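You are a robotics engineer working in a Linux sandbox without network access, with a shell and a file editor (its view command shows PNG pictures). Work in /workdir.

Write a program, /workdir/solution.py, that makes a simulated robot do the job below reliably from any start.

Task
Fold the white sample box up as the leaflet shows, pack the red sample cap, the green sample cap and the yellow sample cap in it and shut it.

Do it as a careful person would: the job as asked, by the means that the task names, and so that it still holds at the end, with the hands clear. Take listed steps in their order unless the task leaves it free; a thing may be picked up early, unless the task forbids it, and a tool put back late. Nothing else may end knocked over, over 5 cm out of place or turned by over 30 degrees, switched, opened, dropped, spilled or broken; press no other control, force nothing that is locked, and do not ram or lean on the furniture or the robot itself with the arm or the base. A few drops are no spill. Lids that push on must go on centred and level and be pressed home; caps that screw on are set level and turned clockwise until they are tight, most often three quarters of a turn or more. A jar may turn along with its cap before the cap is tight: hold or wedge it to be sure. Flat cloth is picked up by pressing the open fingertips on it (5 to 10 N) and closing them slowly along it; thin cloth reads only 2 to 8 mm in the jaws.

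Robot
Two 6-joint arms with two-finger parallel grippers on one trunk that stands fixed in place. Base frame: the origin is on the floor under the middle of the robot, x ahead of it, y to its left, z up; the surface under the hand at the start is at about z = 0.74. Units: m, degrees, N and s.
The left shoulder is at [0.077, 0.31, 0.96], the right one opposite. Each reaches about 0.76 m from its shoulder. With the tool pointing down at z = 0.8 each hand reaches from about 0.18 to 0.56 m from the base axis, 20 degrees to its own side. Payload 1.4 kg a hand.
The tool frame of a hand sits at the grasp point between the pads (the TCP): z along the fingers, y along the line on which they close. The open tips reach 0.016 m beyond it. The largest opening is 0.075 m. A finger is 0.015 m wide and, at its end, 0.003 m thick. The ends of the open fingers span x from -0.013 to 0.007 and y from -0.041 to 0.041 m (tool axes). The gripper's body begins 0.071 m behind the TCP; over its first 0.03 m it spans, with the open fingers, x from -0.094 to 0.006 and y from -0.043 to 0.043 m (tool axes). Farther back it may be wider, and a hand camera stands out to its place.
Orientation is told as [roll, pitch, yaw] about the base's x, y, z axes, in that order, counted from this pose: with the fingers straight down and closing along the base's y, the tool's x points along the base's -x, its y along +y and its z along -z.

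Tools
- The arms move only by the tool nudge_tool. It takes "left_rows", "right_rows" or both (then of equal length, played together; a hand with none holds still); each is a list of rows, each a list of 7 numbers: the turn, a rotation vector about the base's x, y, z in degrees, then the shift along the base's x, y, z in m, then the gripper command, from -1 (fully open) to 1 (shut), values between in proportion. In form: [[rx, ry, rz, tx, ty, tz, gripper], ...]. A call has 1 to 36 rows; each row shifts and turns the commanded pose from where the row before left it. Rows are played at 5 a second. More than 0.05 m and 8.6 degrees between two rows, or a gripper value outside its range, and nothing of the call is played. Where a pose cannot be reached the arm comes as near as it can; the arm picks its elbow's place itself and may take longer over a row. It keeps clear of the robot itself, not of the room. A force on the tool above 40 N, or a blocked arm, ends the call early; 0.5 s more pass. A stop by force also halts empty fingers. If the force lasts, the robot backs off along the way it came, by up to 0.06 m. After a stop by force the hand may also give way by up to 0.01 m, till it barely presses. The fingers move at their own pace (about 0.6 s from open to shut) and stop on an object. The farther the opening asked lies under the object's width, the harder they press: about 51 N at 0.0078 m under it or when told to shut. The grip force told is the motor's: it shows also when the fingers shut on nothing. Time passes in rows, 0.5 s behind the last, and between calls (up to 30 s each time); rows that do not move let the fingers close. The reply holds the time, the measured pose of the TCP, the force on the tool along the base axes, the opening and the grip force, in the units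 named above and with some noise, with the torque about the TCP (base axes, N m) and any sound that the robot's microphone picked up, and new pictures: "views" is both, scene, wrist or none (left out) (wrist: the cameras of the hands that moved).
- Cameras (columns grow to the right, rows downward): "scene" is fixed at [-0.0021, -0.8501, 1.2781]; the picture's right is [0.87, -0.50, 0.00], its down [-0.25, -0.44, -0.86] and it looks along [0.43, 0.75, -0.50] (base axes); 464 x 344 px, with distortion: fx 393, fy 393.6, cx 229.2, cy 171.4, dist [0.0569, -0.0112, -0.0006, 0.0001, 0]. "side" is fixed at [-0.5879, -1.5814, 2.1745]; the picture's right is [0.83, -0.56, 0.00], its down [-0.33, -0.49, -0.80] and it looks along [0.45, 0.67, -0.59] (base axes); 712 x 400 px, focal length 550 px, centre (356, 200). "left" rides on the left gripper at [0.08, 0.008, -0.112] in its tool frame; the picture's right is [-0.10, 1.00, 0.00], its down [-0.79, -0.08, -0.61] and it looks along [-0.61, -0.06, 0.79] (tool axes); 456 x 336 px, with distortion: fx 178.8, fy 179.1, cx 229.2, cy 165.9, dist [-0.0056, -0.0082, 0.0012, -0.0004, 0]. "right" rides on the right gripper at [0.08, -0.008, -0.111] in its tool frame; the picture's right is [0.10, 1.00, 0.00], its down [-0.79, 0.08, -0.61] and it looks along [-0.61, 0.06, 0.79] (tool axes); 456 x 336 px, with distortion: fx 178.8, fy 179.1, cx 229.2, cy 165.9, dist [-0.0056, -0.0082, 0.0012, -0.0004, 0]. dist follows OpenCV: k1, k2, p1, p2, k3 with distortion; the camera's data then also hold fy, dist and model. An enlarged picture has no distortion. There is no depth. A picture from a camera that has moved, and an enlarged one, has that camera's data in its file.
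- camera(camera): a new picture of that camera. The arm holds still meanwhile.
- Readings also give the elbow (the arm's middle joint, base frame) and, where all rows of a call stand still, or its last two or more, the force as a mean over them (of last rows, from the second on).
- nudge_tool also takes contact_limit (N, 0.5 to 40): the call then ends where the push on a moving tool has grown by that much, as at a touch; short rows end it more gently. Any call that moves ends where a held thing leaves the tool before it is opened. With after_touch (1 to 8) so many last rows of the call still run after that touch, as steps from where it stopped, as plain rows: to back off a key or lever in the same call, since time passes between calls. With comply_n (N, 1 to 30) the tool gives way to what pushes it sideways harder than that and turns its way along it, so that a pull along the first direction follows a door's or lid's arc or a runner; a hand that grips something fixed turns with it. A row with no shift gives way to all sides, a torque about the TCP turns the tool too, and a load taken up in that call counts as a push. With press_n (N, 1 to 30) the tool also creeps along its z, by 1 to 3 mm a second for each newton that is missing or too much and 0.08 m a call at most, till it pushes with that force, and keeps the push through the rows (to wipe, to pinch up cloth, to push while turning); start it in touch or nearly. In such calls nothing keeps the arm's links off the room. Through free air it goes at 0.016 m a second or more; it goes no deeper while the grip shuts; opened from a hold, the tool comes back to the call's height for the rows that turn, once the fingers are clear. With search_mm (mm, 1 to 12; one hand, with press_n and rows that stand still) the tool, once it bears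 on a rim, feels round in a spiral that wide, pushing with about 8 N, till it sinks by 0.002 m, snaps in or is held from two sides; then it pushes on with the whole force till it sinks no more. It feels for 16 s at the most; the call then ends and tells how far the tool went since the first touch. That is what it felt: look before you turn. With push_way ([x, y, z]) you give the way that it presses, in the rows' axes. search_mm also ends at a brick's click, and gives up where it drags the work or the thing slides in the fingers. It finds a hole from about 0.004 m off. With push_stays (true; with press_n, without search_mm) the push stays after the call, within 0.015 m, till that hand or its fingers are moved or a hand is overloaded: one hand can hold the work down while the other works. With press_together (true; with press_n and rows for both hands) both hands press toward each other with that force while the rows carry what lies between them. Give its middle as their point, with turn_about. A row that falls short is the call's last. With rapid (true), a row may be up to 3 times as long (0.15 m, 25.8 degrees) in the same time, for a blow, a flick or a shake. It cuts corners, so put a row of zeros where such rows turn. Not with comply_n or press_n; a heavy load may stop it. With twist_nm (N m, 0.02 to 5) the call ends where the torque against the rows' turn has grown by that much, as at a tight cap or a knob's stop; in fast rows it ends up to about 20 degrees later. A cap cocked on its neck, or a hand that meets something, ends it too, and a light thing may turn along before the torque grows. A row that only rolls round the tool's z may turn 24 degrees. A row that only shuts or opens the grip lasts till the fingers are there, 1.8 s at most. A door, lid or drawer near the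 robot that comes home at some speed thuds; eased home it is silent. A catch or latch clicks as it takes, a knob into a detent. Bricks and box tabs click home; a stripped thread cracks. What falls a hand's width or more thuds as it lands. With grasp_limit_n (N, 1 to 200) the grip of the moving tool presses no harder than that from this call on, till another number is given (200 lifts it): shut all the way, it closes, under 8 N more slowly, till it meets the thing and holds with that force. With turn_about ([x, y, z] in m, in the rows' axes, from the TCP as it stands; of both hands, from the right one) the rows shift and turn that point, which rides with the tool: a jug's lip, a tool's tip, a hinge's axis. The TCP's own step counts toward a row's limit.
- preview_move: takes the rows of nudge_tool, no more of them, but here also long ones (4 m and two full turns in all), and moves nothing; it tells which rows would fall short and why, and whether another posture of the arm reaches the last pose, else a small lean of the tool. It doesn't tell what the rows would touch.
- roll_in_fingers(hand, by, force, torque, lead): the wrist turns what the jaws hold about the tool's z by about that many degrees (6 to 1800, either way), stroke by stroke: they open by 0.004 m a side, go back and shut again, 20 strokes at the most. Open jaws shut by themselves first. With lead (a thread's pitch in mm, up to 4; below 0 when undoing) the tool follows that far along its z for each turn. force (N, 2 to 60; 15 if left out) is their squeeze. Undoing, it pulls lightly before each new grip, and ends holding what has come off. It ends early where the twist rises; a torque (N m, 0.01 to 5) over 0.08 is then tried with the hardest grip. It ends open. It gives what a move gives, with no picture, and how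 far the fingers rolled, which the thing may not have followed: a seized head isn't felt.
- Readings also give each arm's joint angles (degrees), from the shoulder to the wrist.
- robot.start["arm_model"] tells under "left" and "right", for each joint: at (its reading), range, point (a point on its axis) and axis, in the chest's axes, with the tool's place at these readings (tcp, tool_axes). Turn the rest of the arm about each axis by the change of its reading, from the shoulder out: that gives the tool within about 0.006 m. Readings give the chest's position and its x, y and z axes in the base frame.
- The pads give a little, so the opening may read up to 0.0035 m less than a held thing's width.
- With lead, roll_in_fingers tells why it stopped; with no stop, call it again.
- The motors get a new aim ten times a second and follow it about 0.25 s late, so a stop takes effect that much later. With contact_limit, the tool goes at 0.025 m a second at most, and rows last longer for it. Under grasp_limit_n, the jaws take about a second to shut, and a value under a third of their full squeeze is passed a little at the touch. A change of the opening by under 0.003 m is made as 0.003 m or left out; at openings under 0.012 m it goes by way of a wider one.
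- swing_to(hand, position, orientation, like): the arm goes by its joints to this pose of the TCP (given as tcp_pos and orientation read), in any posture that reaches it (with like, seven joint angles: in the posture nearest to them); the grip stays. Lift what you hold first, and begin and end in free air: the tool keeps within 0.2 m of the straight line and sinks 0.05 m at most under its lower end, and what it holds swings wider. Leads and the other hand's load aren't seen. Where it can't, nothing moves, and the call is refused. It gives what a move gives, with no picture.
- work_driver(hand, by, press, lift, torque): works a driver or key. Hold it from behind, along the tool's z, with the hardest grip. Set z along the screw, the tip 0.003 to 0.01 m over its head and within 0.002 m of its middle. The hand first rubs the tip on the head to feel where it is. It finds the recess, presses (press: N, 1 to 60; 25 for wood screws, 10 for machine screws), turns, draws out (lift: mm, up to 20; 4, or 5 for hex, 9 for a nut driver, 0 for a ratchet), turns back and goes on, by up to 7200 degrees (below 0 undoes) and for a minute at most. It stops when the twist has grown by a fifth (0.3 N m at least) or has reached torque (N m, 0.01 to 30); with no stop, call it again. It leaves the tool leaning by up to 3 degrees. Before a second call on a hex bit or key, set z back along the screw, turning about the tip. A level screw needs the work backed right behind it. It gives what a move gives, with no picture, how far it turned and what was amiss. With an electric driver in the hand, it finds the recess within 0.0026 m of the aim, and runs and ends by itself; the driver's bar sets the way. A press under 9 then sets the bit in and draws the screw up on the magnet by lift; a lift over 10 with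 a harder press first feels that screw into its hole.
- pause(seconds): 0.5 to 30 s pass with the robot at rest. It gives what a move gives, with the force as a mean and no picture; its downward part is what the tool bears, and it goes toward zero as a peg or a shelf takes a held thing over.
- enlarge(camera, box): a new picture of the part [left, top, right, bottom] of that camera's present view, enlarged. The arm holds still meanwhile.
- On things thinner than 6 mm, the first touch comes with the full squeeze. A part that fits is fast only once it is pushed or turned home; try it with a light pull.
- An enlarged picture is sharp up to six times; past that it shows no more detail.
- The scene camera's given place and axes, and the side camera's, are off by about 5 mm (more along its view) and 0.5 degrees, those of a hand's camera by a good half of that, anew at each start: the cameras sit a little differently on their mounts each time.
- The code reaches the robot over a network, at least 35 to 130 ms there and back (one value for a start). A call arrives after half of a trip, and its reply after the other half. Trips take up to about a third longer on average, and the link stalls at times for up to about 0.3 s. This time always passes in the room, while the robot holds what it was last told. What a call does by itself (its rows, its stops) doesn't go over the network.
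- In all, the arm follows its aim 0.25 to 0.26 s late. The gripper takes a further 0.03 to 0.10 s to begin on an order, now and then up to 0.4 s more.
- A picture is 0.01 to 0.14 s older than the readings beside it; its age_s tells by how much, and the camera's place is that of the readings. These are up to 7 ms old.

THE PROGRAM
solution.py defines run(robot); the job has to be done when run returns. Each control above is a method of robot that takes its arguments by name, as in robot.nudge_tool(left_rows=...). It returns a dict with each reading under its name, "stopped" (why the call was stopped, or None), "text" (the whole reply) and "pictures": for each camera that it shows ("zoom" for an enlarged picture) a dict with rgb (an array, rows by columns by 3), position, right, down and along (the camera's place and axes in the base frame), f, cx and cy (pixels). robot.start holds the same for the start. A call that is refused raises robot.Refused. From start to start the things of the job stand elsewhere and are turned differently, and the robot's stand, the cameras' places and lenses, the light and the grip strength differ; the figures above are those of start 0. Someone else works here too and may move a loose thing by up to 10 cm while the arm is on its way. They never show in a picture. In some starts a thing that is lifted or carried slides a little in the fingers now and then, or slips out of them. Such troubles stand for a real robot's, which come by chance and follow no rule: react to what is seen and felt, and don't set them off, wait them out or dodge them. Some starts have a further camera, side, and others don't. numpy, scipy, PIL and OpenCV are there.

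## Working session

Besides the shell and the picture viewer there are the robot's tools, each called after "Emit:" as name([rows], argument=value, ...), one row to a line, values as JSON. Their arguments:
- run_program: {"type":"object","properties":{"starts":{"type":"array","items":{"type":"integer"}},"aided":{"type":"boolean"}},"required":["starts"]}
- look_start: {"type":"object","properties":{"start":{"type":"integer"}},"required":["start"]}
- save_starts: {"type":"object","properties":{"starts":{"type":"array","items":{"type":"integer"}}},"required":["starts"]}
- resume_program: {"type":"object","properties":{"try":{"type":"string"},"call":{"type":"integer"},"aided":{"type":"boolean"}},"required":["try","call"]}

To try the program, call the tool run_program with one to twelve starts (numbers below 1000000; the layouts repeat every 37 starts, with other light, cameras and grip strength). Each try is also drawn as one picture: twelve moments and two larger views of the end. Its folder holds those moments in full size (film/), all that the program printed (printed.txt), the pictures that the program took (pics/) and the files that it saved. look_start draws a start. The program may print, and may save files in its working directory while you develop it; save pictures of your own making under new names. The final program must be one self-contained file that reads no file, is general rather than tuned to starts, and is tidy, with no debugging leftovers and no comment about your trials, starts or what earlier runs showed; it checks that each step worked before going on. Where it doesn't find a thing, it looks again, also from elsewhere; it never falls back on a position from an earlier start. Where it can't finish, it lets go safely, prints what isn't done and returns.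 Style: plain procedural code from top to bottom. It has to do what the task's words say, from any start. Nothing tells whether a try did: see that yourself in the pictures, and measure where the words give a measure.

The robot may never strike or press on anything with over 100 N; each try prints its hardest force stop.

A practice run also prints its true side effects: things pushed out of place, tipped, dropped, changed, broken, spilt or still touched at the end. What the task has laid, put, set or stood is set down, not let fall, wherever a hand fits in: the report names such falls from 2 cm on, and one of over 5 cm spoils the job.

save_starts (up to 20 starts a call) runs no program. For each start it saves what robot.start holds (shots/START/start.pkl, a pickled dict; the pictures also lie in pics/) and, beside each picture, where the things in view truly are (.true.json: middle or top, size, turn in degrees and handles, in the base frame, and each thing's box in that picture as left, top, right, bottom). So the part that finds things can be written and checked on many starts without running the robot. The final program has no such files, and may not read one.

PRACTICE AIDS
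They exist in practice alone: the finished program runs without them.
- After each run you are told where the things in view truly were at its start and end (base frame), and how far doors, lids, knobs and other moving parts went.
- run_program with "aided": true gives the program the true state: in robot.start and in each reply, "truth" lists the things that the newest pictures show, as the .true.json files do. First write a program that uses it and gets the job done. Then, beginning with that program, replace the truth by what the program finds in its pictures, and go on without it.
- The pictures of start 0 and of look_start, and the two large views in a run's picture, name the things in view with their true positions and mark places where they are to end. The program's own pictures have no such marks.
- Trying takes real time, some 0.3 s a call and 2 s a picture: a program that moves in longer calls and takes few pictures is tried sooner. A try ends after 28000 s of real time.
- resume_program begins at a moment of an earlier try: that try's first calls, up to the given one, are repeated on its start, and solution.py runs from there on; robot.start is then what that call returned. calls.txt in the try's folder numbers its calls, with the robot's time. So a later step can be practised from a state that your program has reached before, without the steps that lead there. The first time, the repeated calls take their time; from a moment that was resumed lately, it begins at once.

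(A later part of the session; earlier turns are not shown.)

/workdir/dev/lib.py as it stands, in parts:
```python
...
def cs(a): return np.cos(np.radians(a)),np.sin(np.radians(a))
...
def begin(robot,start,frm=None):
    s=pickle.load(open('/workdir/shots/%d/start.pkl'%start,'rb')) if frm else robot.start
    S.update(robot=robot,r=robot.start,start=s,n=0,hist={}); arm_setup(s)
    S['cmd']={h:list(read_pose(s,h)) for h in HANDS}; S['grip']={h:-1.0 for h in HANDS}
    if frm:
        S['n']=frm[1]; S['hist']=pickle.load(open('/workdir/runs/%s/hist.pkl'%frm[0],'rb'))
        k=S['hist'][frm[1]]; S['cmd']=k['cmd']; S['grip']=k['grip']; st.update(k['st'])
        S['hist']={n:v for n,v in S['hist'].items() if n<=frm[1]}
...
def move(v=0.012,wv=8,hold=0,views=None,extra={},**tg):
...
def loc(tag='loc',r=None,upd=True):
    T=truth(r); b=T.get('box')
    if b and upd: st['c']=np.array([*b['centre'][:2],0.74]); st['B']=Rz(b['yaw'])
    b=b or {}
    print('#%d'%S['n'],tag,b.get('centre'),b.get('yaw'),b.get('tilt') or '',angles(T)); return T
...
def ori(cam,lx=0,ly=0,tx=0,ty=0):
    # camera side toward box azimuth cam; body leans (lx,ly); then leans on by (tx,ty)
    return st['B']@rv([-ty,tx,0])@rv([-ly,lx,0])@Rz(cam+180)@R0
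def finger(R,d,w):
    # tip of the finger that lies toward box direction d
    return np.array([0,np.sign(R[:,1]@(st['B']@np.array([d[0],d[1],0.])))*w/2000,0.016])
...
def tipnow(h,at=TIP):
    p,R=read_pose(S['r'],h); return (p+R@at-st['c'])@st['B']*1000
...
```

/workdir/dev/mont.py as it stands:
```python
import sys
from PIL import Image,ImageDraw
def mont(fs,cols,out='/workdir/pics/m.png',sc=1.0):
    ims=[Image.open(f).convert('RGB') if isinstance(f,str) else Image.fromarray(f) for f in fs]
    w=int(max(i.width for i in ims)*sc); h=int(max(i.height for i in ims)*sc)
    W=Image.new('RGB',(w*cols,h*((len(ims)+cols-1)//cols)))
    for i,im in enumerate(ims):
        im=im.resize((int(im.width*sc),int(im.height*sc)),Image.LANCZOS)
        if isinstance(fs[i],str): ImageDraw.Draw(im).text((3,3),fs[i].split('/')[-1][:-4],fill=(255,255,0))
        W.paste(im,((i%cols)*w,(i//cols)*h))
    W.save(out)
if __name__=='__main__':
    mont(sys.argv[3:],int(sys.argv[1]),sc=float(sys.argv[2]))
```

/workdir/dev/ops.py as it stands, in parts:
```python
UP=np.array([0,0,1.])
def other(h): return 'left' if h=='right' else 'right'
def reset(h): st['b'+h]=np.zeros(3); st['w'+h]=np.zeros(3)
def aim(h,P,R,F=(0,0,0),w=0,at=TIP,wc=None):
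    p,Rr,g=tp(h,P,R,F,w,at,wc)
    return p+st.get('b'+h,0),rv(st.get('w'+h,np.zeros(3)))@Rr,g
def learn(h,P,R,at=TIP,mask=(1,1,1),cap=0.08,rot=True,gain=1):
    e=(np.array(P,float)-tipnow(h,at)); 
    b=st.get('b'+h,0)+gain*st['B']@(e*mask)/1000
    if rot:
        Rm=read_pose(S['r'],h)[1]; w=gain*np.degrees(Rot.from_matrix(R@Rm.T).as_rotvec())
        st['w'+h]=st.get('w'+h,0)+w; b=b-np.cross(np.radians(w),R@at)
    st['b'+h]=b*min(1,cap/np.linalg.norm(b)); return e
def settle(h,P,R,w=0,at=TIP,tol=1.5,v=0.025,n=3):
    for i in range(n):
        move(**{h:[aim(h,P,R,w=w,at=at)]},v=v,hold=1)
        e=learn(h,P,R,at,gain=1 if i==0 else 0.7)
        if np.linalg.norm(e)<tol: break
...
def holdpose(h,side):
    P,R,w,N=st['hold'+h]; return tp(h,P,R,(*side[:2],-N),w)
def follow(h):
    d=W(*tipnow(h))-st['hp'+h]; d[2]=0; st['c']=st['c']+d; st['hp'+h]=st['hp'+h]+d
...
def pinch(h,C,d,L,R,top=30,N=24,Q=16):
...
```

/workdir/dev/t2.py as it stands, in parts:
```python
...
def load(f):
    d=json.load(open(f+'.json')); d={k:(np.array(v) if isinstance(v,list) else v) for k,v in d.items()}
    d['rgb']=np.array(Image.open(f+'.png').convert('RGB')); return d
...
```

View /workdir/pics/leaf.png

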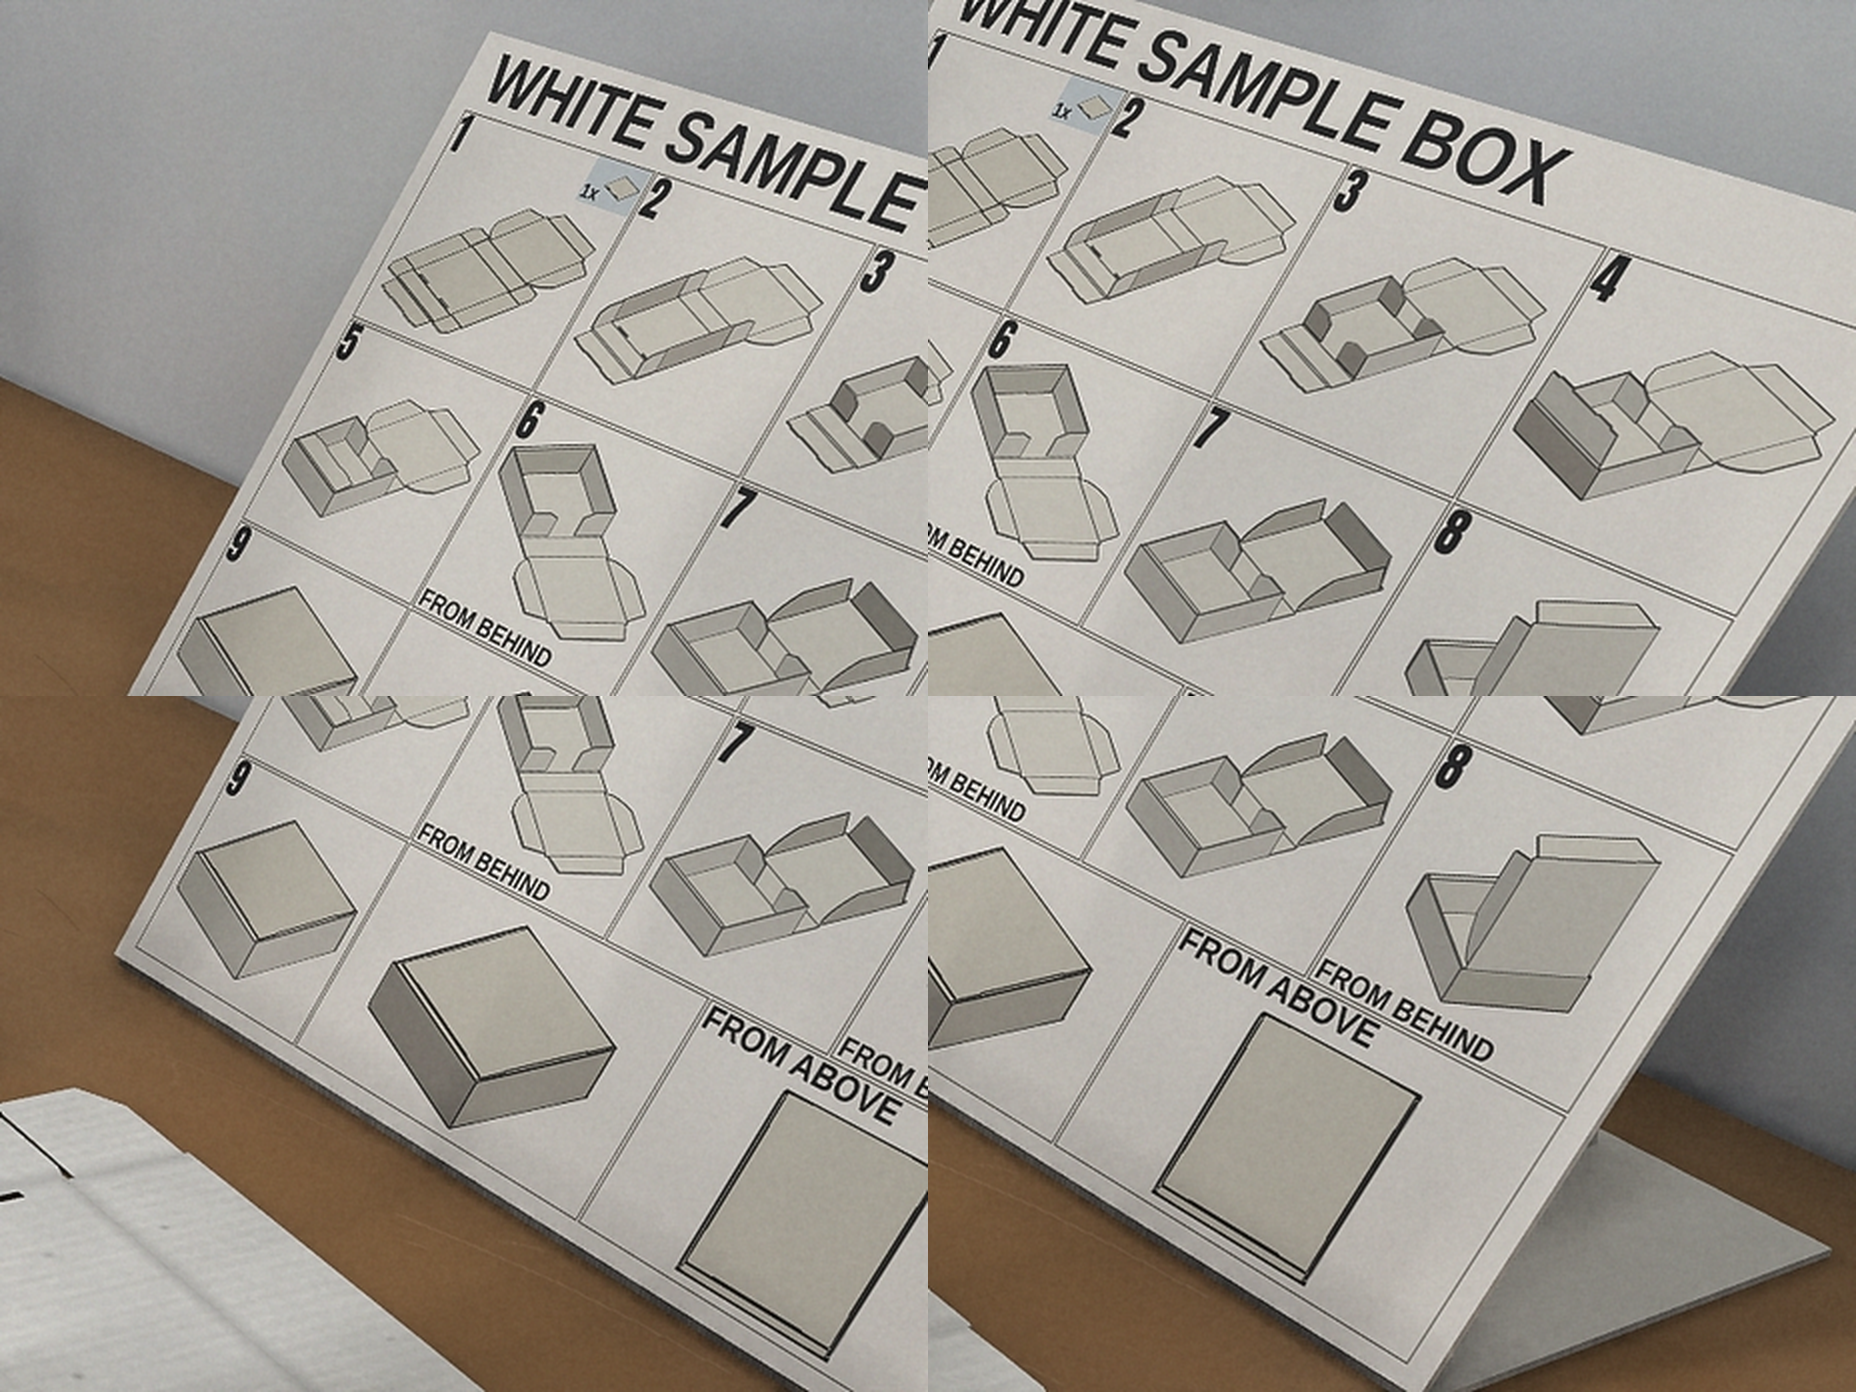

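```bash
cd /workdir && grep -n "def plow" -A 26 runs/028_start2/solution.py | head -50; for i in 5 6 7 8 9; do echo "--- e$i"; cat dev/e$i.py; done; cat dev/geo.py dev/chk.py dev/t5.py
```

```text
193:def plow(h,C,d,L,R,th0,end=165,r=42,Fp=4.5,w=75,cap=0.08,Fs=(14,)):
194-    C=np.array([*C,0.]); d=np.array([*d,0.]); o=other(h)
195-    at=finger(R,d,w); reset(h)
196-    def pt(x,z): return C+x*d+z*UP
197-    def pose(x,z,F=(0,0,0)): return aim(h,pt(x,z),R,F,w,at)
198-    c,s=cs(th0); z0=3; buy=L*s-z0
199-    move(**{h:[pose(L*c+10,L*s+14)]},v=0.02)
200-    settle(h,pt(L*c+8,z0+1),R,w,at,v=0.012,n=2)
201-    move(**{h:[pose(L*c+3*s,z0,-5*d)],o:[holdpose(o,4*d)]},v=0.012,hold=1); sh('pre',h); follow(o)
202-    def arc(th):
203-        c,s=cs(th); n=-s*d+c*UP; e=c*d+s*UP
204-        if th<=90: x=L*c+3*s; z=L*s-np.interp(th,[th0,90],[buy,L-r])+3*(1-c)
205-        else: x=r*c+3*s; z=3+r*s-3*c
206-        return x,z,Fp*n*min(1,(th-th0)/25)-e*np.interp(th,[th0,70],[5,0])
207-    T=[th0,50,75,95,115,135]
208-    for a,b in zip(T,T[1:]):
209-        P=[pose(*arc(t)) for t in np.linspace(a,b,2+int((b-a)/8))[1:]]; x,z,F=arc(b)
210-        move(**{h:P,o:[holdpose(o,-0.8*F)]},v=0.02,hold=1); follow(o)
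211-        e=learn(h,pt(x,z),R,at,cap=cap); print(b,e.round(0),end=' ')
212-    print()
213-    for Fn in Fs:
214-        x,z,F=arc(end); F=F/Fp*Fn; reset(h)
215-        move(**{h:[pose(x,z,F)],o:[holdpose(o,-0.8*F)]},v=0.012,hold=1); follow(o); sh('plow',h); loc('over',upd=False)
216-    move(**{h:[pose(r*cs(a)[0]+3,3+r*cs(a)[1]+3) for a in np.linspace(end-15,90,5)]+[pose(15,r+5),pose(20,80)],o:[holdpose(o,(0,0))]},v=0.02); return loc('back')
217-def earpt(sx,sy,ths,phi,s,r,off):
218-    c,sn=cs(ths); e=np.array([sx*c,0,sn]); n=np.array([-sx*sn,0,c]); Y=np.array([0,sy,0.])
219-    c,sn=cs(phi); u=c*Y+sn*n; m=-sn*Y+c*n
--- e5
def run(robot):
    init(robot); arm_setup(robot.start)
    rng=np.random.default_rng(0); out=[]
    t0=time.time()
    # single arm: from a far pose toward the robot
    for i in range(160):
        az=rng.uniform(-40,70); t=rng.uniform(0,60); yaw=rng.uniform(-70,130)
        R=tilt(az,t,yaw); y=rng.uniform(-0.4,0.05); z=rng.uniform(0.75,0.88)
        p0=np.array([0.47,y,z]); p1=np.array([0.17,y,z])
        if ik('right',p0,R)[1]>1e-3: continue
        pl=np.array([0.3,0.5,1.0])
        a=delta(*S['cmd']['right'],p0+[0,0,0.1],R,1)
        r=robot.preview_move(left_rows=[delta(*S['cmd']['left'],pl,R0,1)]+[[0,0,0,0,0,0,1]]*2,right_rows=[a,[0,0,0,0,0,-0.1,1],[0,0,0,*(p1-p0),1]])
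        out.append(('one',p0,p1,R,r['text']))
    for i in range(500):
        RL=tilt(rng.uniform(-100,0),rng.uniform(0,45),rng.uniform(-140,60)); RR=tilt(rng.uniform(0,100),rng.uniform(0,45),rng.uniform(-60,140))
        pl=np.array([rng.uniform(0.36,0.5),rng.uniform(-0.05,0.08),rng.uniform(0.76,0.85)])
        p0=np.array([rng.uniform(0.34,0.5),pl[1]-0.3,rng.uniform(0.76,0.85)]); p1=p0+[0,0.35,0]
        if max(ik('left',pl,RL)[1],ik('right',p0,RR)[1],ik('right',p1,RR)[1])>1e-3: continue
        up=np.array([0,0.15,0])
        r=robot.preview_move(left_rows=[delta(*S['cmd']['left'],pl+up,RL,1),[0,0,0,*-up,1],[0,0,0,0,0,0,1]],right_rows=[delta(*S['cmd']['right'],p0,RR,1),[0,0,0,0,0,0,1],[0,0,0,*(p1-p0),1]])
        out.append(('two',p0,p1,RR,pl,RL,r['text']))
    pickle.dump(out,open('prev.pkl','wb')); print(len(out),time.time()-t0)
--- e6
def run(robot):
    init(robot); arm_setup(robot.start); loc()
    B=st['B']; Y=20; sg=-1
    def pin(xin,z,ang,w,F,wc=None):
        R=B@Ry(-ang*sg)@B.T@tilt(0,0,82)
        s=np.sign(R[:,1]@B[:,0])*sg
        at=np.array([0,-s*w/2000,0.016])
        p,Rc=loaded('right',W(xin*sg,Y,z)-R@at,R,B@np.array(F,float),at)
        st['at']=at
        return p,Rc,gw(w if wc is None else wc)
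    def sq(tag):
        r=S['r']; note(tag); w=r['right_gripper_width']; a=st['at'].copy(); a[1]=np.sign(a[1])*w/2; b=a*[1,-1,1]
        print(tag,'in',tipnow('right',a).round(1),'out',tipnow('right',b).round(1),'F',(np.array(r['right_mean force'])@B).round(1),'T',(np.array(r['right_ft_torque'])@B).round(2),'w',w,r['right_grasp_force'])
    go(right=pin(68,80,0,75,(0,0,0))); go(right=pin(68,15,0,75,(0,0,0)))
    path('right',[pin(68,3,-3,75,(0,0,0)),pin(68,3,-3,75,(0,0,-10))],v=0.006,hold=3); sq('down')
    a0=-3
    for k in range(6):
        T=(np.array(S['r']['right_ft_torque'])@B)[1]*sg
        if T<0.2: break
        a0-=1; path('right',[pin(68,3,a0,75,(0,0,-10))],hold=3); sq('rock')
    w=75
    while S['r']['right_grasp_force']<4 and w>56:
        w-=3.2; path('right',[pin(68+max(0,70-w),3,a0,w,(0,0,-10))],hold=4); sq('close%d'%w)
    zoom('scene',W(110*sg,Y,15),0.04); tshow('t',truth())
    P=[]; d0=138-w
    for a in np.arange(a0+2,45,3.):
        d=max(0,86.4-d0-a*0.35); th=np.radians(a+3)
        L=53; ch=np.hypot(L*np.cos(th)+d,L*np.sin(th))
        P.append(pin(86.4-d,3,a,ch,(0,0,-10),ch-1.5))
    path('right',P,v=0.05,hold=3); sq('lift'); tshow('t',truth(robot.enlarge(camera='scene',box=[220,150,320,250])))
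    path('right',[pin(82,3,43,75,(0,0,-8))],hold=4); tshow('rel',truth())
--- e7
def run(robot):
    init(robot); arm_setup(robot.start); loc()
    B=st['B']; Y=20; sg=1
    def pin(xin,z,ang,w,F,wc=None):
        R=B@Ry(-ang*sg)@B.T@tilt(0,0,82)
        s=np.sign(R[:,1]@B[:,0])*sg
        at=np.array([0,-s*w/2000,0.016])
        p,Rc=loaded('right',W(xin*sg,Y,z)-R@at,R,B@np.array(F,float),at)
        st['at']=at
        return p,Rc,gw(w if wc is None else wc)
    def sq(tag):
        r=S['r']; note(tag); w=r['right_gripper_width']; a=st['at'].copy(); a[1]=np.sign(a[1])*w/2; b=a*[1,-1,1]
        T=truth()
        print(tag,'in',tipnow('right',a).round(1)[::2],'out',tipnow('right',b).round(1)[::2],'F',(np.array(r['right_contact_force'])@B).round(0),'T',(np.array(r['right_ft_torque'])@B).round(2)[1],'w',w,r['right_grasp_force'],'rs',T['right side']['now'],T['box']['centre'][:2],T['box']['tilt'])
        return T['right side']['now']
    go(right=pin(68,80,0,75,(0,0,0))); go(right=pin(68,15,0,75,(0,0,0)))
    Fz=(0,0,-26)
    path('right',[pin(68,7,-5,75,(0,0,0))],v=0.004,hold=2); sq('hover')
    path('right',[pin(68,3,-5,75,(0,0,-3))],v=0.002,hold=2); sq('touch')
    path('right',[pin(68,3,-5,75,Fz)],v=0.006,hold=2); sq('down')
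    path('right',[pin(70,3,-5,68,Fz,0)],hold=8,grasp_limit_n=18); sq('close')
    w=S['r']['right_gripper_width']*1000; x=138.5-w
    path('right',[pin(x,3,a,w-max(a,0)*0.1,Fz,0) for a in range(-2,31,4)],wv=4.1,hold=2); sq('lift')
    if S['r']['right_grasp_force']<3: return
    path('right',[pin(x,3,30,75,(0,0,-8))],hold=4); th=sq('rel')
    for t,d in ((22,24),(30,24),(40,24),(50,24)):
        t0=max(0,th-50); x=86.4-d
        path('right',[pin(x+10,70,t0,75,(0,0,0)),pin(x+2,10,t0,75,(0,0,0)),pin(x,3,t0,75,(0,0,0))],v=0.015,hold=1)
        path('right',[pin(x,3,t0,75,(0,0,-20))],hold=1)
        def wid(th,t): return min(75,(52*cs(th)[0]+d)*cs(t)[0]+52*cs(th)[1]*cs(t)[1])
        path('right',[pin(x,3,t0,wid(th,t0),(0,0,-20),0)],hold=6,grasp_limit_n=12); sq('close')
        for a in np.linspace(t0,t,4)[1:]:
            w=S['r']['right_gripper_width']*1000
            path('right',[pin(x,3,a,w-3,(0,0,-20),0)],wv=4,hold=3); sq('roll%d'%a)
            if S['r']['right_gripper_width']<0.003: return
        w=S['r']['right_gripper_width']*1000
        path('right',[pin(x,3,t,w,(0,0,-8))],hold=0)
        path('right',[pin(x,3,t,ww,(0,0,-8)) for ww in np.linspace(w,75,5)],hold=3); th=sq('rel')
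        loc()
--- e8
def run(robot):
    resume(robot,2); loc()
    B=st['B']; Y=20; sg=1
    def pin(xin,z,ang,w,F,wc=None):
        R=B@Ry(-ang*sg)@B.T@tilt(0,0,82)
        s=np.sign(R[:,1]@B[:,0])*sg
        at=np.array([0,-s*w/2000,0.016])
        p,Rc=loaded('right',W(xin*sg,Y,z)-R@at,R,B@np.array(F,float),at)
        st['at']=at
        return p,Rc,gw(w if wc is None else wc)
    def sq(tag):
        r=S['r']; note(tag); w=r['right_gripper_width']; a=st['at'].copy(); a[1]=np.sign(a[1])*w/2; b=a*[1,-1,1]
        T=truth()
        print(tag,'in',tipnow('right',a).round(1)[::2],'out',tipnow('right',b).round(1)[::2],'F',(np.array(r['right_contact_force'])@B).round(0),'T',(np.array(r['right_ft_torque'])@B).round(2)[1],'w',w,r['right_grasp_force'],'rs',T['right side']['now'],T['box']['centre'][:2],T['box']['tilt'])
        return T['right side']['now']
    S['cmd']['right']=pickle.load(open('/workdir/runs/019_start2/log.pkl','rb'))[-1]['cmd']['right']
    def rel(t,x):
        w=S['r']['right_gripper_width']*1000
        path('right',[pin(x,3,t,w,(0,0,-8))],hold=0)
        path('right',[pin(x,3,t,ww,(0,0,-8)) for ww in np.linspace(w,75,6)],hold=3); return sq('rel')
    path('right',[pin(78,3,20,3,(0,0,-12),0)],hold=1); sq('back')
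    rel(10,78); loc()
    for t,hold in ((33,20),(45,0),(55,0),(65,0)):
        path('right',[pin(78,3,5,75,(0,0,-12))],hold=1)
        path('right',[pin(78,3,5,ww,(0,0,-12)) for ww in (55,40,25,10)]+[pin(78,3,5,6,(0,0,-12),0)],hold=3,grasp_limit_n=25)
        path('right',[pin(80,3,t,3,(0,0,-12),0)],hold=3); sq('fold%d'%t)
        if hold: robot.pause(seconds=hold)
        path('right',[pin(78,3,15,3,(0,0,-12),0)],hold=1)
        rel(10,78); loc()
    robot.pause(seconds=30); sq('wait')
--- e9
def run(robot):
    begin(robot,2); loc(r=robot.start)
    pinch('right',(86.4,45),(1,0),51.6,ori(90)); T=loc('pinched')
    RB=ori(90,0,20,5,0)
    move(right=[tp('right',(110,45,35),RB,w=75)])
    hold('left',(12,-45,3),ori(0,14,-20),18,(2,2))
    plow('right',(86.4,45),(1,0),51.6,RB,T['right side']['now'])
def chain(a,b,r,n): return [(*(np.array(a,float)+(np.array(b,float)-a)*t),r) for t in np.linspace(0,1,n)]
BODY=np.array([(x,y,-75,13) for x in(-84,-58,-32,-6) for y in(-31,0,31)]+chain((-44,0,-112),(-44,0,-175),29,4)+chain((0,0,-150),(60,0,-131),9,4)+[(90,0,-121,19)])/1000
FINGER=np.array([(0,1.6,13,3),(0,2,4,4),(-10,2,4,4),(1,3,-9,5),(-22,3,-9,5),(1,6,-24,6),(-18,6,-24,6),(-36,6,-24,6),(-4,13,-50,11),(-30,13,-50,11),(-52,13,-48,11),(-72,13,-56,10),(-88,13,-60,8)])/1000
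def spheres(h,q,w):
    p,R,pts,axs,J=fk(h,q,True)
    F=FINGER+[0,w/2000,0,0]; H=np.vstack([F,F*[1,-1,1,1],BODY]); H=np.c_[p+H[:,:3]@R.T,H[:,3]]
    out=(pts[4]-pts[5])@axs[4]; o=axs[4]*np.sign(out); c=pts[4]-o*abs(out)
    wrist=[(*(c+o*0.04),.036),(*(c+o*0.066),.036),(*c,.03),(*pts[3],.036),(*((pts[3]+c+o*0.07)/2),.028)]
    fore=chain(pts[2],pts[3],.033,8)[:-1]
    upper=chain(pts[1],pts[2],.036,8)+chain(pts[0]-[0,0,.05],pts[0],.04,3)
    return H,np.array(wrist),np.array(fore),np.array(upper)
def gap(A,B): return (np.linalg.norm(A[:,None,:3]-B[None,:,:3],axis=2)-A[:,None,3]-B[None,:,3]).min()
def boxgap(A,lo,hi): return (np.linalg.norm(np.maximum(np.maximum(lo-A[:,:3],A[:,:3]-hi),0),axis=1)-A[:,3]).min()
def gaps(poses):
    out={}; A={}
    for h,(p,R,w) in poses.items():
        q,e=ik(h,p,R); A[h]=H,Wr,Fo,Up=spheres(h,q,w); r=S['arm'][h]['rng']
        out[h[0]]=dict(q=q.round(0),lim=round(float(np.minimum(q-r[:,0],r[:,1]-q).min()-e*1000)),slab=round(1000*boxgap(np.vstack([H,Wr]),np.array([-1,-.42,.79]),np.array([.15,.42,.86]))),own=round(1000*gap(np.vstack([H,Wr]),Up)))
    if len(A)==2: out['two']=round(1000*gap(np.vstack(A['left']),np.vstack(A['right'])))
    return out
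import sys; sys.path.insert(0,'/workdir/dev')
from lib import *
s=pickle.load(open('/workdir/shots/2/start.pkl','rb')); arm_setup(s)
st['c']=np.array([0.409,-0.18,0.74]); st['B']=Rz(172)
def q(h,P,R,at=TIP):
    a,e=ik(h,W(*P)-R@at,R); print(h,P,a.round(0),round(e,4))
exec(open('/workdir/dev/chk.py').read()); exec(open('/workdir/dev/geo.py').read()); exec(open('/workdir/dev/ops.py').read())
st['c']=np.array([0.365,-0.125,0.74]); st['B']=Rz(184)
RH=ori(0,0,20); H=(W(0,30,3)-RH@TIP,RH,0)
def g(P,R,w=0):
    G=gaps({'left':(W(*P)-R@TIP,R,w),'right':H}); print(np.round(P),G['l'],G['two'])
for phi in(0,155): g(earpt(-1,-1,65,phi,28,44,7)[0],ori(55,15,-25)); g(earpt(1,-1,65,phi,28,44,7)[0],ori(55,0,-20))
g((0,-55,85),ori(0,10,0,0,-12),60); g((0,-185,55),ori(0,15,0,0,-50)); g((0,-90,88),ori(0,15,0,0,-50)); g((0,-87,22),ori(0,15),20)
print(gaps({'right':(W(0,-165,0)-ori(0)@TIP,ori(0),75)}),gaps({'right':H}))
```

```bash
cd /workdir && ls runs/036_start2 runs/036_start2/film runs/036_start2/pics | head -80; cat runs/036_start2/printed.txt | tail -30; tail -22 runs/036_start2/solution.py; tail -12 runs/037_start2/solution.py
```

```text
runs/036_start2:
calls.txt
film
film.png
hist.pkl
pics
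printed.txt
solution.py

runs/036_start2/film:
00_67s.png
01_73s.png
02_73s.png
03_78s.png
04_84s.png
05_84s.png
06_90s.png
07_90s.png
08_96s.png
09_102s.png
10_102s.png
11_107s.png

runs/036_start2/pics:
073_zoom.json
073_zoom.png
075_zoom.json
075_zoom.png
077_zoom.json
077_zoom.png
080_zoom.json
080_zoom.png
082_zoom.json
082_zoom.png
#52 l l [-18.3 -64.6   5.9]  F [ 0. -1.  5.] w 0.0 40.0
#52 r r [29.5 48.1 31.4] [-45.1  48.2  25.6] F [-2.  1. 10.] w 74.9 0.7
#53 loc [0.403, -0.181, 0.741] 173.0  lfe=-19 ls=143 lbe=-19 rfe=-3 rs=73 rbe=-3
#54 l l [-17.1 -64.8   4.2]  F [ 0. -1. 10.] w 0.0 40.7
#54 r r [31.  48.1 29.9] [-43.7  48.2  24.2] F [-3.  0. 11.] w 74.9 1.3
#55 loc [0.403, -0.181, 0.741] 173.0  lfe=-24 ls=145 lbe=-24 rfe=-3 rs=73 rbe=-3
#56 l l [-15.2 -65.9   2.1]  F [-1. -1. 16.] w 0.0 41.3
#56 r r [33.1 48.7 27.4] [-41.   49.   20.7] F [-2.  0. 15.] w 74.5 0.7
#57 loc [0.403, -0.181, 0.741] 173.0  lfe=-34 ls=149 lbe=-34 rfe=-3 rs=73 rbe=-3
#58 l l [-12.  -67.3  -0.9]  F [-1. -3. 21.] w 0.0 40.6
#58 r r [38.5 49.3 21.5] [-35.9  49.6  13.3] F [-4. -0. 17.] w 74.9 1.6
#59 loc [0.403, -0.181, 0.741] 173.0  lfe=-75 lbe=-75 ls=160 rfe=-3 rs=73 rbe=-3
#61 loc [0.399, -0.18, 0.742] 173.0  ls=92 lfe=-37 lbe=-37 rs=73 rbe=-3 rfe=-3
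    travel(**{h:pose(-195,105,45,0)}); move(**{h:[pose(-195,105,45,0)]},hold=3,extra=dict(grasp_limit_n=200))
    move(**{h:[pose(-180,50,45,0)]},v=0.02)
    settle(h,(0,-150,16),R(45),n=1)
    def arc(t,r=38): c,s=cs(t); F=np.interp(t,[30,60,92],[0,2.8,4]); return (-91.6-r*c-3*s,2+r*s-3*c,np.interp(t,[30,90],[45,60]),0,F*s,F*c)
    L=[arc(t) for t in(30,45,60,75,88)]+[(-95,52,62,19,3.2,1.5),(-86,68,62,34,2.6,1.5),(-76,82,62,50,2.2,1),(-68,87,60,56,2.2,-1),(-60,81,53,58,2.5,-2.5),(-55,72,45,57,2.7,-3.2),(-52,62,36,54,2.8,-3.7)]
    L+=[(-51,53,27,50,3,-3.8),(-52,44,18,46,3.5,-3.5),(-55,35,10,41,4,-3),(-60,28,4,35,4.5,-2),(-67,24,0,28,5,-1),(-74,22,0,20,5,0),(-81,22,0,13,5,0)]
    trace(h,[wp(*x) for x in L],o,show=(4,8,9,10,11,13,15,17,18))
    p,Rr,g=pose(-81,22,0,10,5,0)
    r=move(**{h:[(p,Rr,1)]},hold=3); sh('squeeze',h); loc(upd=False)
    reset(h); move(**{h:[pose(-74,22,0,28)]},hold=2); move(**{h:[pose(-74,90,0,28)],o:[holdpose(o,(0,0))]},v=0.02); loc('done')
def upright(h,sx,R,y=-60):
    reset(h); travel(**{h:aim(h,(sx*128,y,85),R)})
    move(**{h:[aim(h,(sx*128,y,30),R),aim(h,(sx*93,y,30),R,(-sx*1.5,0,0))]},v=0.02,hold=1); loc('up',upd=False)
    move(**{h:[aim(h,(sx*115,y,32),R),aim(h,(sx*115,y,90),R)]},v=0.02)
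def run(robot):
    begin(robot,2,('028_start2',49)); reset('right'); reset('left')
    unhold('left',60); R=ori(0,25,-25)
    move(left=[tp('left',(-44,-50,60),R),tp('left',(-44,-50,36),R)],v=0.015,hold=1)
    RB=ori(90,0,20,-5,0); at=finger(RB,(-1,0),75)
    for a,b,z in((6,10,27),(10,12,22),(14,14,18),(17,16,14)):
        move(left=[tp('left',(-42,-50,z),R,(a*0.25,0,-a))],right=[tp('right',(-42,45,z),RB,(b*0.25,0,-b),75,at)],v=0.015,hold=2); sh('l','left'); sh('r','right'); loc(upd=False)
    move(left=[tp('left',(-46,-50,30),R),tp('left',(-60,-50,50),R),tp('left',(-80,-50,75),R)],right=[tp('right',(x,45,z),RB,(0,0,0),75,at) for x,z in((-46,30),(-60,50),(-90,70))],v=0.015,hold=2); loc()
def upright(h,sx,R,y=-60):
    reset(h); travel(**{h:aim(h,(sx*128,y,85),R)})
    move(**{h:[aim(h,(sx*128,y,30),R),aim(h,(sx*93,y,30),R,(-sx*1.5,0,0))]},v=0.02,hold=1); loc('up',upd=False)
    move(**{h:[aim(h,(sx*115,y,32),R),aim(h,(sx*115,y,90),R)]},v=0.02)
def run(robot):
    begin(robot,2); loc(r=robot.start)
    drag({'left':((0,-120,3),ori(0,14,-20)),'right':((0,200,3),ori(0))},(0.385,-0.125),182,8)
    hold('left',(5,-45,3),ori(0,14,-20),18,(0,2))
    T=fold('right',(86.4,45),(1,0),51.6,ori(90,0,15,10,0),158,jam=1)
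    T=fold('right',(-86.4,45),(-1,0),51.6,ori(90,0,15,-10,0),158,jam=1)
    T=ear('right',-1,1,T['left side']['now'],ori(295,0,20),T['left back ear']['now'])
    T=ear('right',1,1,T['right side']['now'],ori(295,0,20),T['right back ear']['now'])
```

```bash
cd /workdir && for r in 026 027 029 030 031 032 033; do echo "== $r"; sed -n '/^def run/,$p' runs/${r}_start2/solution.py; done; cat runs/031_start2/printed.txt | cut -c1-200 | tail -20
```

```text
== 026
def run(robot):
    begin(robot,2,('025_start2',21))
    unhold('left',60); move(left=[tp('left',(0,-130,90),ori(0,14,-20))],v=0.03)
    move(right=[tp('right',(-60,45,80),ori(90),w=75)],v=0.03)
    pinch('right',(-86.4,45),(-1,0),51.6,ori(90)); T=loc('pinched')
    RB=ori(90,0,20,-5,0)
    move(right=[tp('right',(-110,45,35),RB,w=75)])
    hold('left',(5,-45,3),ori(0,14,-20),18,(-2,2))
    plow('right',(-86.4,45),(-1,0),51.6,RB,T['left side']['now'],end=180)
    T=loc()
    ear('right',-1,1,T['left side']['now'],lambda a:ori(90,0,10))
    ear('right',1,1,T['right side']['now'],lambda a:ori(90,0,10))
== 027
def run(robot):
    begin(robot,2,('026_start2',33)); T=loc()
    RB=ori(90,0,20,-5,0)
    move(right=[tp('right',(-110,45,35),RB,w=75)])
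    hold('left',(5,-45,3),ori(0,14,-20),18,(0,2))
    T=plow('right',(-86.4,45),(-1,0),51.6,RB,T['left side']['now'],end=160)
    ear('right',-1,1,T['left side']['now'],lambda a:ori(90,0,10))
    ear('right',1,1,T['right side']['now'],lambda a:ori(90,0,10))
== 029
def run(robot):
    begin(robot,2,('027_start2',54))
    ear('right',-1,1,73,ori(295,0,20))
    ear('right',1,1,73,ori(295,0,20))
== 030
def run(robot):
    begin(robot,2,('029_start2',85))
    unhold('left',90); travel(left=tp('left',(0,-230,120),ori(65,0,-20)))
    drag('right',(0,10,3),lambda:ori(0,0,0),(0.365,-0.125),184)
    pinch('right',(0,-146),(0,-1),51,ori(0,0,0),top=38); loc('pinched')
    move(right=[tp('right',(0,-100,110),ori(0,0,20))],v=0.03)
    hold('right',(0,30,3),ori(0,0,20),18)
    ear('left',-1,-1,65,ori(55,15,-25))
    ear('left',1,-1,63,ori(55,0,-20))
    plowfront('left',ori(0,10,0,0,-12))
    front('left',0,lx=15)
== 031
def run(robot):
    begin(robot,2,('029_start2',85))
    unhold('left',90); move(left=[tp('left',(0,-120,90),ori(0,14,-20))],v=0.03)
    drag({'left':((0,-120,3),ori(0,14,-20)),'right':((0,200,3),ori(0))},(0.365,-0.125),184)
    park('left')
    pinch('right',(0,-146),(0,-1),51,ori(0,0,0),top=38); loc('pinched')
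    move(right=[tp('right',(0,-100,110),ori(0,0,20))],v=0.03)
    hold('right',(0,30,3),ori(0,0,20),18)
    ear('left',-1,-1,65,ori(55,15,-25))
    ear('left',1,-1,63,ori(45,0,-20))
    plowfront('left',ori(0,10,0,0,-12))
    front('left',0,lx=15)
== 032
def run(robot):
    begin(robot,2,('031_start2',147))
    front('left',0,lx=12)
== 033
def run(robot):
    begin(robot,2,('031_start2',147))
    front('left',0,lx=12)
#96 dragged l [  -4.4 -114.7    2.7]  F [-2.  2.  4.] w 0.0 40.5
#96 dragged r [ -2.6 195.1   2.4]  F [-0.  0.  3.] w 0.0 43.4
#98 drag [0.378, -0.141, 0.742] -180.0  rfe=-3 lbe=77 rbe=78 lfe=-1
#103 down r [   0.5 -201.1   -0.2] [   0.6 -126.3    3.7] F [ 1.  1. 25.] w 74.9 0.1
#104 close r [   0.2 -199.8   -0.2] [   0.3 -127.5    3.6] F [-0. -2. 25.] w 72.4 10.8
#105 lift r [   1.8 -174.5   30.2] [   1.5 -135.4    0.2] F [-0. -3. 19.] w 49.3 14.2
#108 pinched [0.377, -0.16, 0.742] -179.0  iw=15 wt=3 lfe=-1 rfe=-3 ls=65 rs=63 lbe=77 rbe=78
#113 hold r [ 1.9 32.9  0.2]  F [ 0. -1. 16.] w 0.0 38.7
[-4. -3.  4.][-0.  1.  2.][ 4. -1. -6.][ 3.  2. -2.][-2.  3.  3.]#122 ear l [-81.1 -54.   35.5]  F [ 1. -1.  1.] w 0.0 40.8
#124 back [0.377, -0.16, 0.741] -179.0  lfe=75 rbe=78 lbe=77 rs=63 ls=61 wt=3 iw=15 rfe=-3
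[ 4. -5. -1.][-3.  0.  1.][-1.  2.  0.][-2.  1.  0.][-0. -0.  0.]#133 ear l [ 84.2 -50.8  38.4]  F [-0. -0.  0.] w 0.0 41.1
#135 back [0.377, -0.16, 0.741] -179.0  rfe=81 rbe=78 lbe=77 rs=61 ls=61 wt=3 iw=15 lfe=75
#139 pre l [  -3.8 -190.     7.3] [  -3.3 -131.7   21.6] F [-0. -3.  1.] w 60.1 0.7
#141 35 [ 4. -8.  0.] [0.377, -0.16, 0.741] -179.0  iw=28 wt=13 fw=14 rbe=78 rfe=81 lbe=77 lfe=75 rs=61 ls=61
#143 65 [ 1.  7. -5.] [0.377, -0.16, 0.741] -179.0  iw=30 wt=14 fw=36 rbe=78 lbe=77 rfe=81 rs=61 lfe=75 ls=61
#145 95 [ 1. -5. -6.] [0.377, -0.16, 0.741] -179.0  iw=58 wt=20 fw=62 rbe=78 lbe=77 rfe=81 rs=61 ls=61 lfe=79
#147 back [0.377, -0.16, 0.741] -179.0  iw=28 rbe=78 lbe=77 wt=7 rs=61 ls=62 fw=29 rfe=81 lfe=75
#152 a90 [ 1. -6. -9.] F[-0. -2.  0.] [0.377, -0.16, 0.741] -179.0  iw=43 wt=13 fw=64 rbe=78 lbe=77 rfe=81 rs=61 lfe=75 ls=62
#154 r45 [  1. -12. -20.] F[ 0. -2.  7.] [0.377, -0.16, 0.741] -179.0  iw=79 wt=20 fw=58 rfe=92 rbe=78 lbe=77 lfe=90 rs=64 ls=66
#156 r90 [  2. -34. -28.] F[ 2.  2. 14.] [0.377, -0.16, 0.741] -179.0  iw=79 wt=18 fw=86 rbe=78 lbe=77 rfe=140 lfe=136 rs=77 ls=78
```

```bash
cd /workdir && cat dev/t6.py | head -30; python3 - <<'E'
import json,glob
for i in range(37):
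    L=json.load(open(glob.glob('shots/%d/pics/*scene.true.json'%i)[0])); L=L if isinstance(L,list) else L['things']
    L2=json.load(open(glob.glob('shots/%d/pics/*side.true.json'%i)[0])); L2=L2 if isinstance(L2,list) else L2['things']
    T={t['name']:t for t in L+L2}
    b=T.get('white sample box'); 
    print(i,b and (b['centre'][:2],b['yaw']),[ (k[0],T[k]['centre'][:2]) for k in T if 'cap' in k and 'sample' in k], 'edge',round(T['purple jar']['centre'][0]-0.045,2) if 'purple jar' in T else None)
print(list(T))
E
```

```text
import sys; sys.path.insert(0,'/workdir/dev')
from lib import *
from mont import mont
ims=[]
xs=np.arange(0.95,0.1,-0.004); ys=np.arange(0.6,-0.75,-0.004)
X,Y=np.meshgrid(xs,ys,indexing='ij'); P=np.stack([X,Y,X*0+0.74],-1)
a,b=int(sys.argv[1]),int(sys.argv[2])
for i in range(a,b):
    s=pickle.load(open('/workdir/shots/%d/start.pkl'%i,'rb')); pic=s['pictures']['side']
    u=project(pic,P).astype(np.float32); im=cv2.remap(np.ascontiguousarray(pic['rgb']),u[...,0],u[...,1],cv2.INTER_LINEAR)
    for x in(0.2,0.4,0.6,0.8):
        for y in(-0.6,-0.4,-0.2,0,0.2,0.4): cv2.circle(im,(int((0.6-y)/0.004),int((0.95-x)/0.004)),1+(y==0),(0,255,0),-1)
    cv2.putText(im,str(i),(2,14),0,0.5,(255,255,0),1); ims.append(im)
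mont(ims,5)
0 ([0.533, -0.187], 173.0) [('r', [0.353, 0.183]), ('g', [0.356, 0.006]), ('y', [0.591, 0.193])] edge None
1 ([0.505, -0.209], 160.0) [('r', [0.322, -0.041]), ('g', [0.33, 0.138]), ('y', [0.649, 0.199])] edge None
2 ([0.409, -0.18], 172.0) [('r', [0.278, 0.177]), ('g', [0.496, 0.147]), ('y', [0.381, 0.129])] edge None
3 ([0.489, -0.146], 171.0) [('r', [0.236, 0.162]), ('g', [0.401, 0.129]), ('y', [0.273, -0.037])] edge None
4 ([0.506, -0.145], 178.0) [('r', [0.403, 0.203]), ('g', [0.742, 0.218]), ('y', [0.594, 0.281])] edge None
5 ([0.454, -0.226], -167.0) [('r', [0.333, 0.023]), ('g', [0.535, 0.13]), ('y', [0.464, 0.035])] edge None
6 ([0.514, 0.064], 163.0) [('r', [0.373, 0.306]), ('g', [0.319, 0.205]), ('y', [0.622, 0.302])] edge None
7 ([0.467, -0.203], 168.0) [('r', [0.47, 0.183]), ('g', [0.382, 0.127]), ('y', [0.646, 0.131])] edge None
8 ([0.467, -0.224], 171.0) [('r', [0.521, 0.021]), ('g', [0.68, 0.039]), ('y', [0.361, 0.164])] edge None
9 ([0.493, -0.125], -146.0) [('r', [0.397, 0.161]), ('g', [0.533, 0.175]), ('y', [0.643, 0.245])] edge None
10 ([0.423, -0.248], 152.0) [('r', [0.329, 0.058]), ('g', [0.379, 0.154]), ('y', [0.273, 0.165])] edge None
11 ([0.484, -0.158], -157.0) [('r', [0.483, 0.157]), ('g', [0.437, 0.251]), ('y', [0.593, 0.143])] edge None
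12 ([0.426, -0.192], -137.0) [('r', [0.42, 0.098]), ('g', [0.3, 0.155]), ('y', [0.579, 0.024])] edge None
13 ([0.402, -0.093], 143.0) [('r', [0.258, 0.242]), ('g', [0.485, 0.19]), ('y', [0.389, 0.146])] edge None
14 ([0.401, -0.302], 148.0) [('r', [0.294, 0.035]), ('g', [0.428, 0.095]), ('y', [0.552, 0.028])] edge None
15 ([0.492, -0.201], 164.0) [('r', [0.361, 0.02]), ('g', [0.482, 0.072]), ('y', [0.343, 0.161])] edge None
16 ([0.478, -0.183], 148.0) [('r', [0.429, 0.175]), ('g', [0.59, 0.108]), ('y', [0.749, 0.17])] edge None
17 ([0.388, -0.146], -140.0) [('r', [0.334, 0.16]), ('g', [0.474, 0.127]), ('y', [0.603, 0.252])] edge None
18 ([0.415, -0.091], 166.0) [('r', [0.341, 0.253]), ('g', [0.492, 0.227]), ('y', [0.651, 0.242])] edge None
19 ([0.452, -0.128], 153.0) [('r', [0.64, 0.115]), ('g', [0.501, 0.206]), ('y', [0.533, 0.103])] edge None
20 ([0.46, -0.249], -141.0) [('r', [0.368, 0.049]), ('g', [0.586, 0.139]), ('y', [0.554, 0.035])] edge None
21 ([0.387, -0.109], 157.0) [('r', [0.366, 0.214]), ('g', [0.536, 0.247]), ('y', [0.267, 0.183])] edge None
22 ([0.482, -0.058], 166.0) [('r', [0.333, 0.226]), ('g', [0.448, 0.228]), ('y', [0.553, 0.286])] edge None
23 ([0.497, -0.176], 153.0) [('r', [0.403, 0.202]), ('g', [0.451, 0.106]), ('y', [0.601, 0.068])] edge None
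24 ([0.524, -0.148], 176.0) [('r', [0.371, 0.122]), ('g', [0.516, 0.146]), ('y', [0.677, 0.097])] edge None
25 ([0.494, -0.191], -178.0) [('r', [0.388, 0.13]), ('g', [0.632, 0.087]), ('y', [0.674, 0.183])] edge None
26 ([0.449, -0.278], -159.0) [('r', [0.521, 0.199]), ('g', [0.481, 0.02]), ('y', [0.613, 0.172])] edge None
27 ([0.545, -0.194], 133.0) [('r', [0.453, 0.035]), ('g', [0.491, 0.138]), ('y', [0.618, 0.061])] edge None
28 ([0.467, -0.303], -174.0) [('r', [0.346, 0.013]), ('g', [0.433, 0.003]), ('y', [0.419, 0.108])] edge None
29 ([0.423, -0.169], 165.0) [('r', [0.275, 0.055]), ('g', [0.334, 0.193]), ('y', [0.473, 0.215])] edge None
30 ([0.482, -0.157], 159.0) [('r', [0.473, 0.244]), ('g', [0.411, 0.124]), ('y', [0.624, 0.192])] edge None
31 ([0.502, -0.161], -148.0) [('r', [0.453, 0.248]), ('g', [0.516, 0.12]), ('y', [0.652, 0.169])] edge None
32 ([0.466, -0.157], 158.0) [('r', [0.562, 0.135]), ('g', [0.41, 0.253]), ('y', [0.426, 0.158])] edge None
33 ([0.501, -0.213], 156.0) [('r', [0.474, 0.054]), ('g', [0.395, 0.148]), ('y', [0.655, 0.039])] edge None
34 ([0.333, -0.141], 148.0) [('r', [0.284, 0.113]), ('g', [0.428, 0.134]), ('y', [0.525, 0.158])] edge None
35 ([0.414, -0.102], 145.0) [('r', [0.363, 0.186]), ('g', [0.37, 0.312]), ('y', [0.47, 0.255])] edge None
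36 ([0.478, -0.236], -2.0) [('r', [0.297, 0.085]), ('g', [0.612, 0.143]), ('y', [0.439, 0.152])] edge None
['white sample box', 'red sample cap', 'white sample box inside', 'green sample cap', 'yellow sample cap', 'white sample box left side', 'white paste jar', 'white sample box left back ear', 'white sample box left front ear', 'white sample box back wall', 'white sample box front wall', 'white sample box wall top', 'purple paste jar', 'white sample box inner wall', 'white sample box left lid wing', 'white sample box right side']
```

```bash
cd /workdir && cat >> dev/ops.py <<'E'
def plow(h,C,d,L,R,th0,r=44,Fp=4.5,w=75,Fs=(10,14,17,20,23),zend=8):
    C=np.array([*C,0.]); d=np.array([*d,0.]); o=other(h)
    at=finger(R,d,w); reset(h)
    def pt(x,z): return C+x*d+z*UP
    def pose(x,z,F=(0,0,0)): return aim(h,pt(x,z),R,F,w,at)
    c,s=cs(th0); z0=3; buy=L*s-z0
    move(**{h:[pose(L*c+10,L*s+14)]},v=0.02)
    settle(h,pt(L*c+8,z0+1),R,w,at,v=0.012,n=2)
    move(**{h:[pose(L*c+3*s,z0,-5*d)],o:[holdpose(o,4*d)]},v=0.012,hold=1); follow(o)
    def arc(th):
        c,s=cs(th); n=-s*d+c*UP; e=c*d+s*UP
        if th<=90: x=L*c+3*s; z=L*s-np.interp(th,[th0,90],[buy,L-r])+3*(1-c)
        else: x=r*c+3*s; z=3+r*s-3*c
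        return x,z,Fp*n*min(1,(th-th0)/25)-e*np.interp(th,[th0,70],[5,0])
    T=[th0,50,75,95,115,135]
    for a,b in zip(T,T[1:]):
        P=[pose(*arc(t)) for t in np.linspace(a,b,2+int((b-a)/8))[1:]]; x,z,F=arc(b)
        move(**{h:P,o:[holdpose(o,-0.8*F)]},v=0.02,hold=1); follow(o)
        e=learn(h,pt(x,z),R,at,cap=0.04); print(b,e.round(0),end=' ')
    print(); reset(h)
    for Fn in Fs:
        u=tipnow(h,at)-C; z=max(u[2]-5,zend-3); F=Fn*(-UP-0.2*d)
        move(**{h:[pose(-r+2,z,F)],o:[holdpose(o,-0.8*F)]},v=0.015,hold=1); follow(o); u=tipnow(h,at)-C; loc('%d %s'%(Fn,np.round([u@d,u[2]],1)),upd=False)
        if u[2]<zend: break
    move(**{h:[pose(r*cs(a)[0]+3,3+r*cs(a)[1]+3) for a in np.linspace(160,90,5)]+[pose(15,r+5),pose(20,80)],o:[holdpose(o,(0,0))]},v=0.02); return loc('back')
E
cat > dev/e10.py <<'E'
def run(robot):
    begin(robot,2,('037_start2',15))
    for sx in(1,-1):
        pinch('right',(sx*86.4,45),(sx,0),51.6,ori(90,0,8)); T=loc('pinched'); follow('left'); loc()
        n='right side' if sx>0 else 'left side'
        plow('right',(sx*86.4,45),(sx,0),51.6,ori(90,0,20,sx*5,0),T[n]['now'],zend=10 if sx>0 else 3)
E
cat dev/lib.py dev/ops.py dev/e10.py > solution.py
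```

```text
(no output)
```

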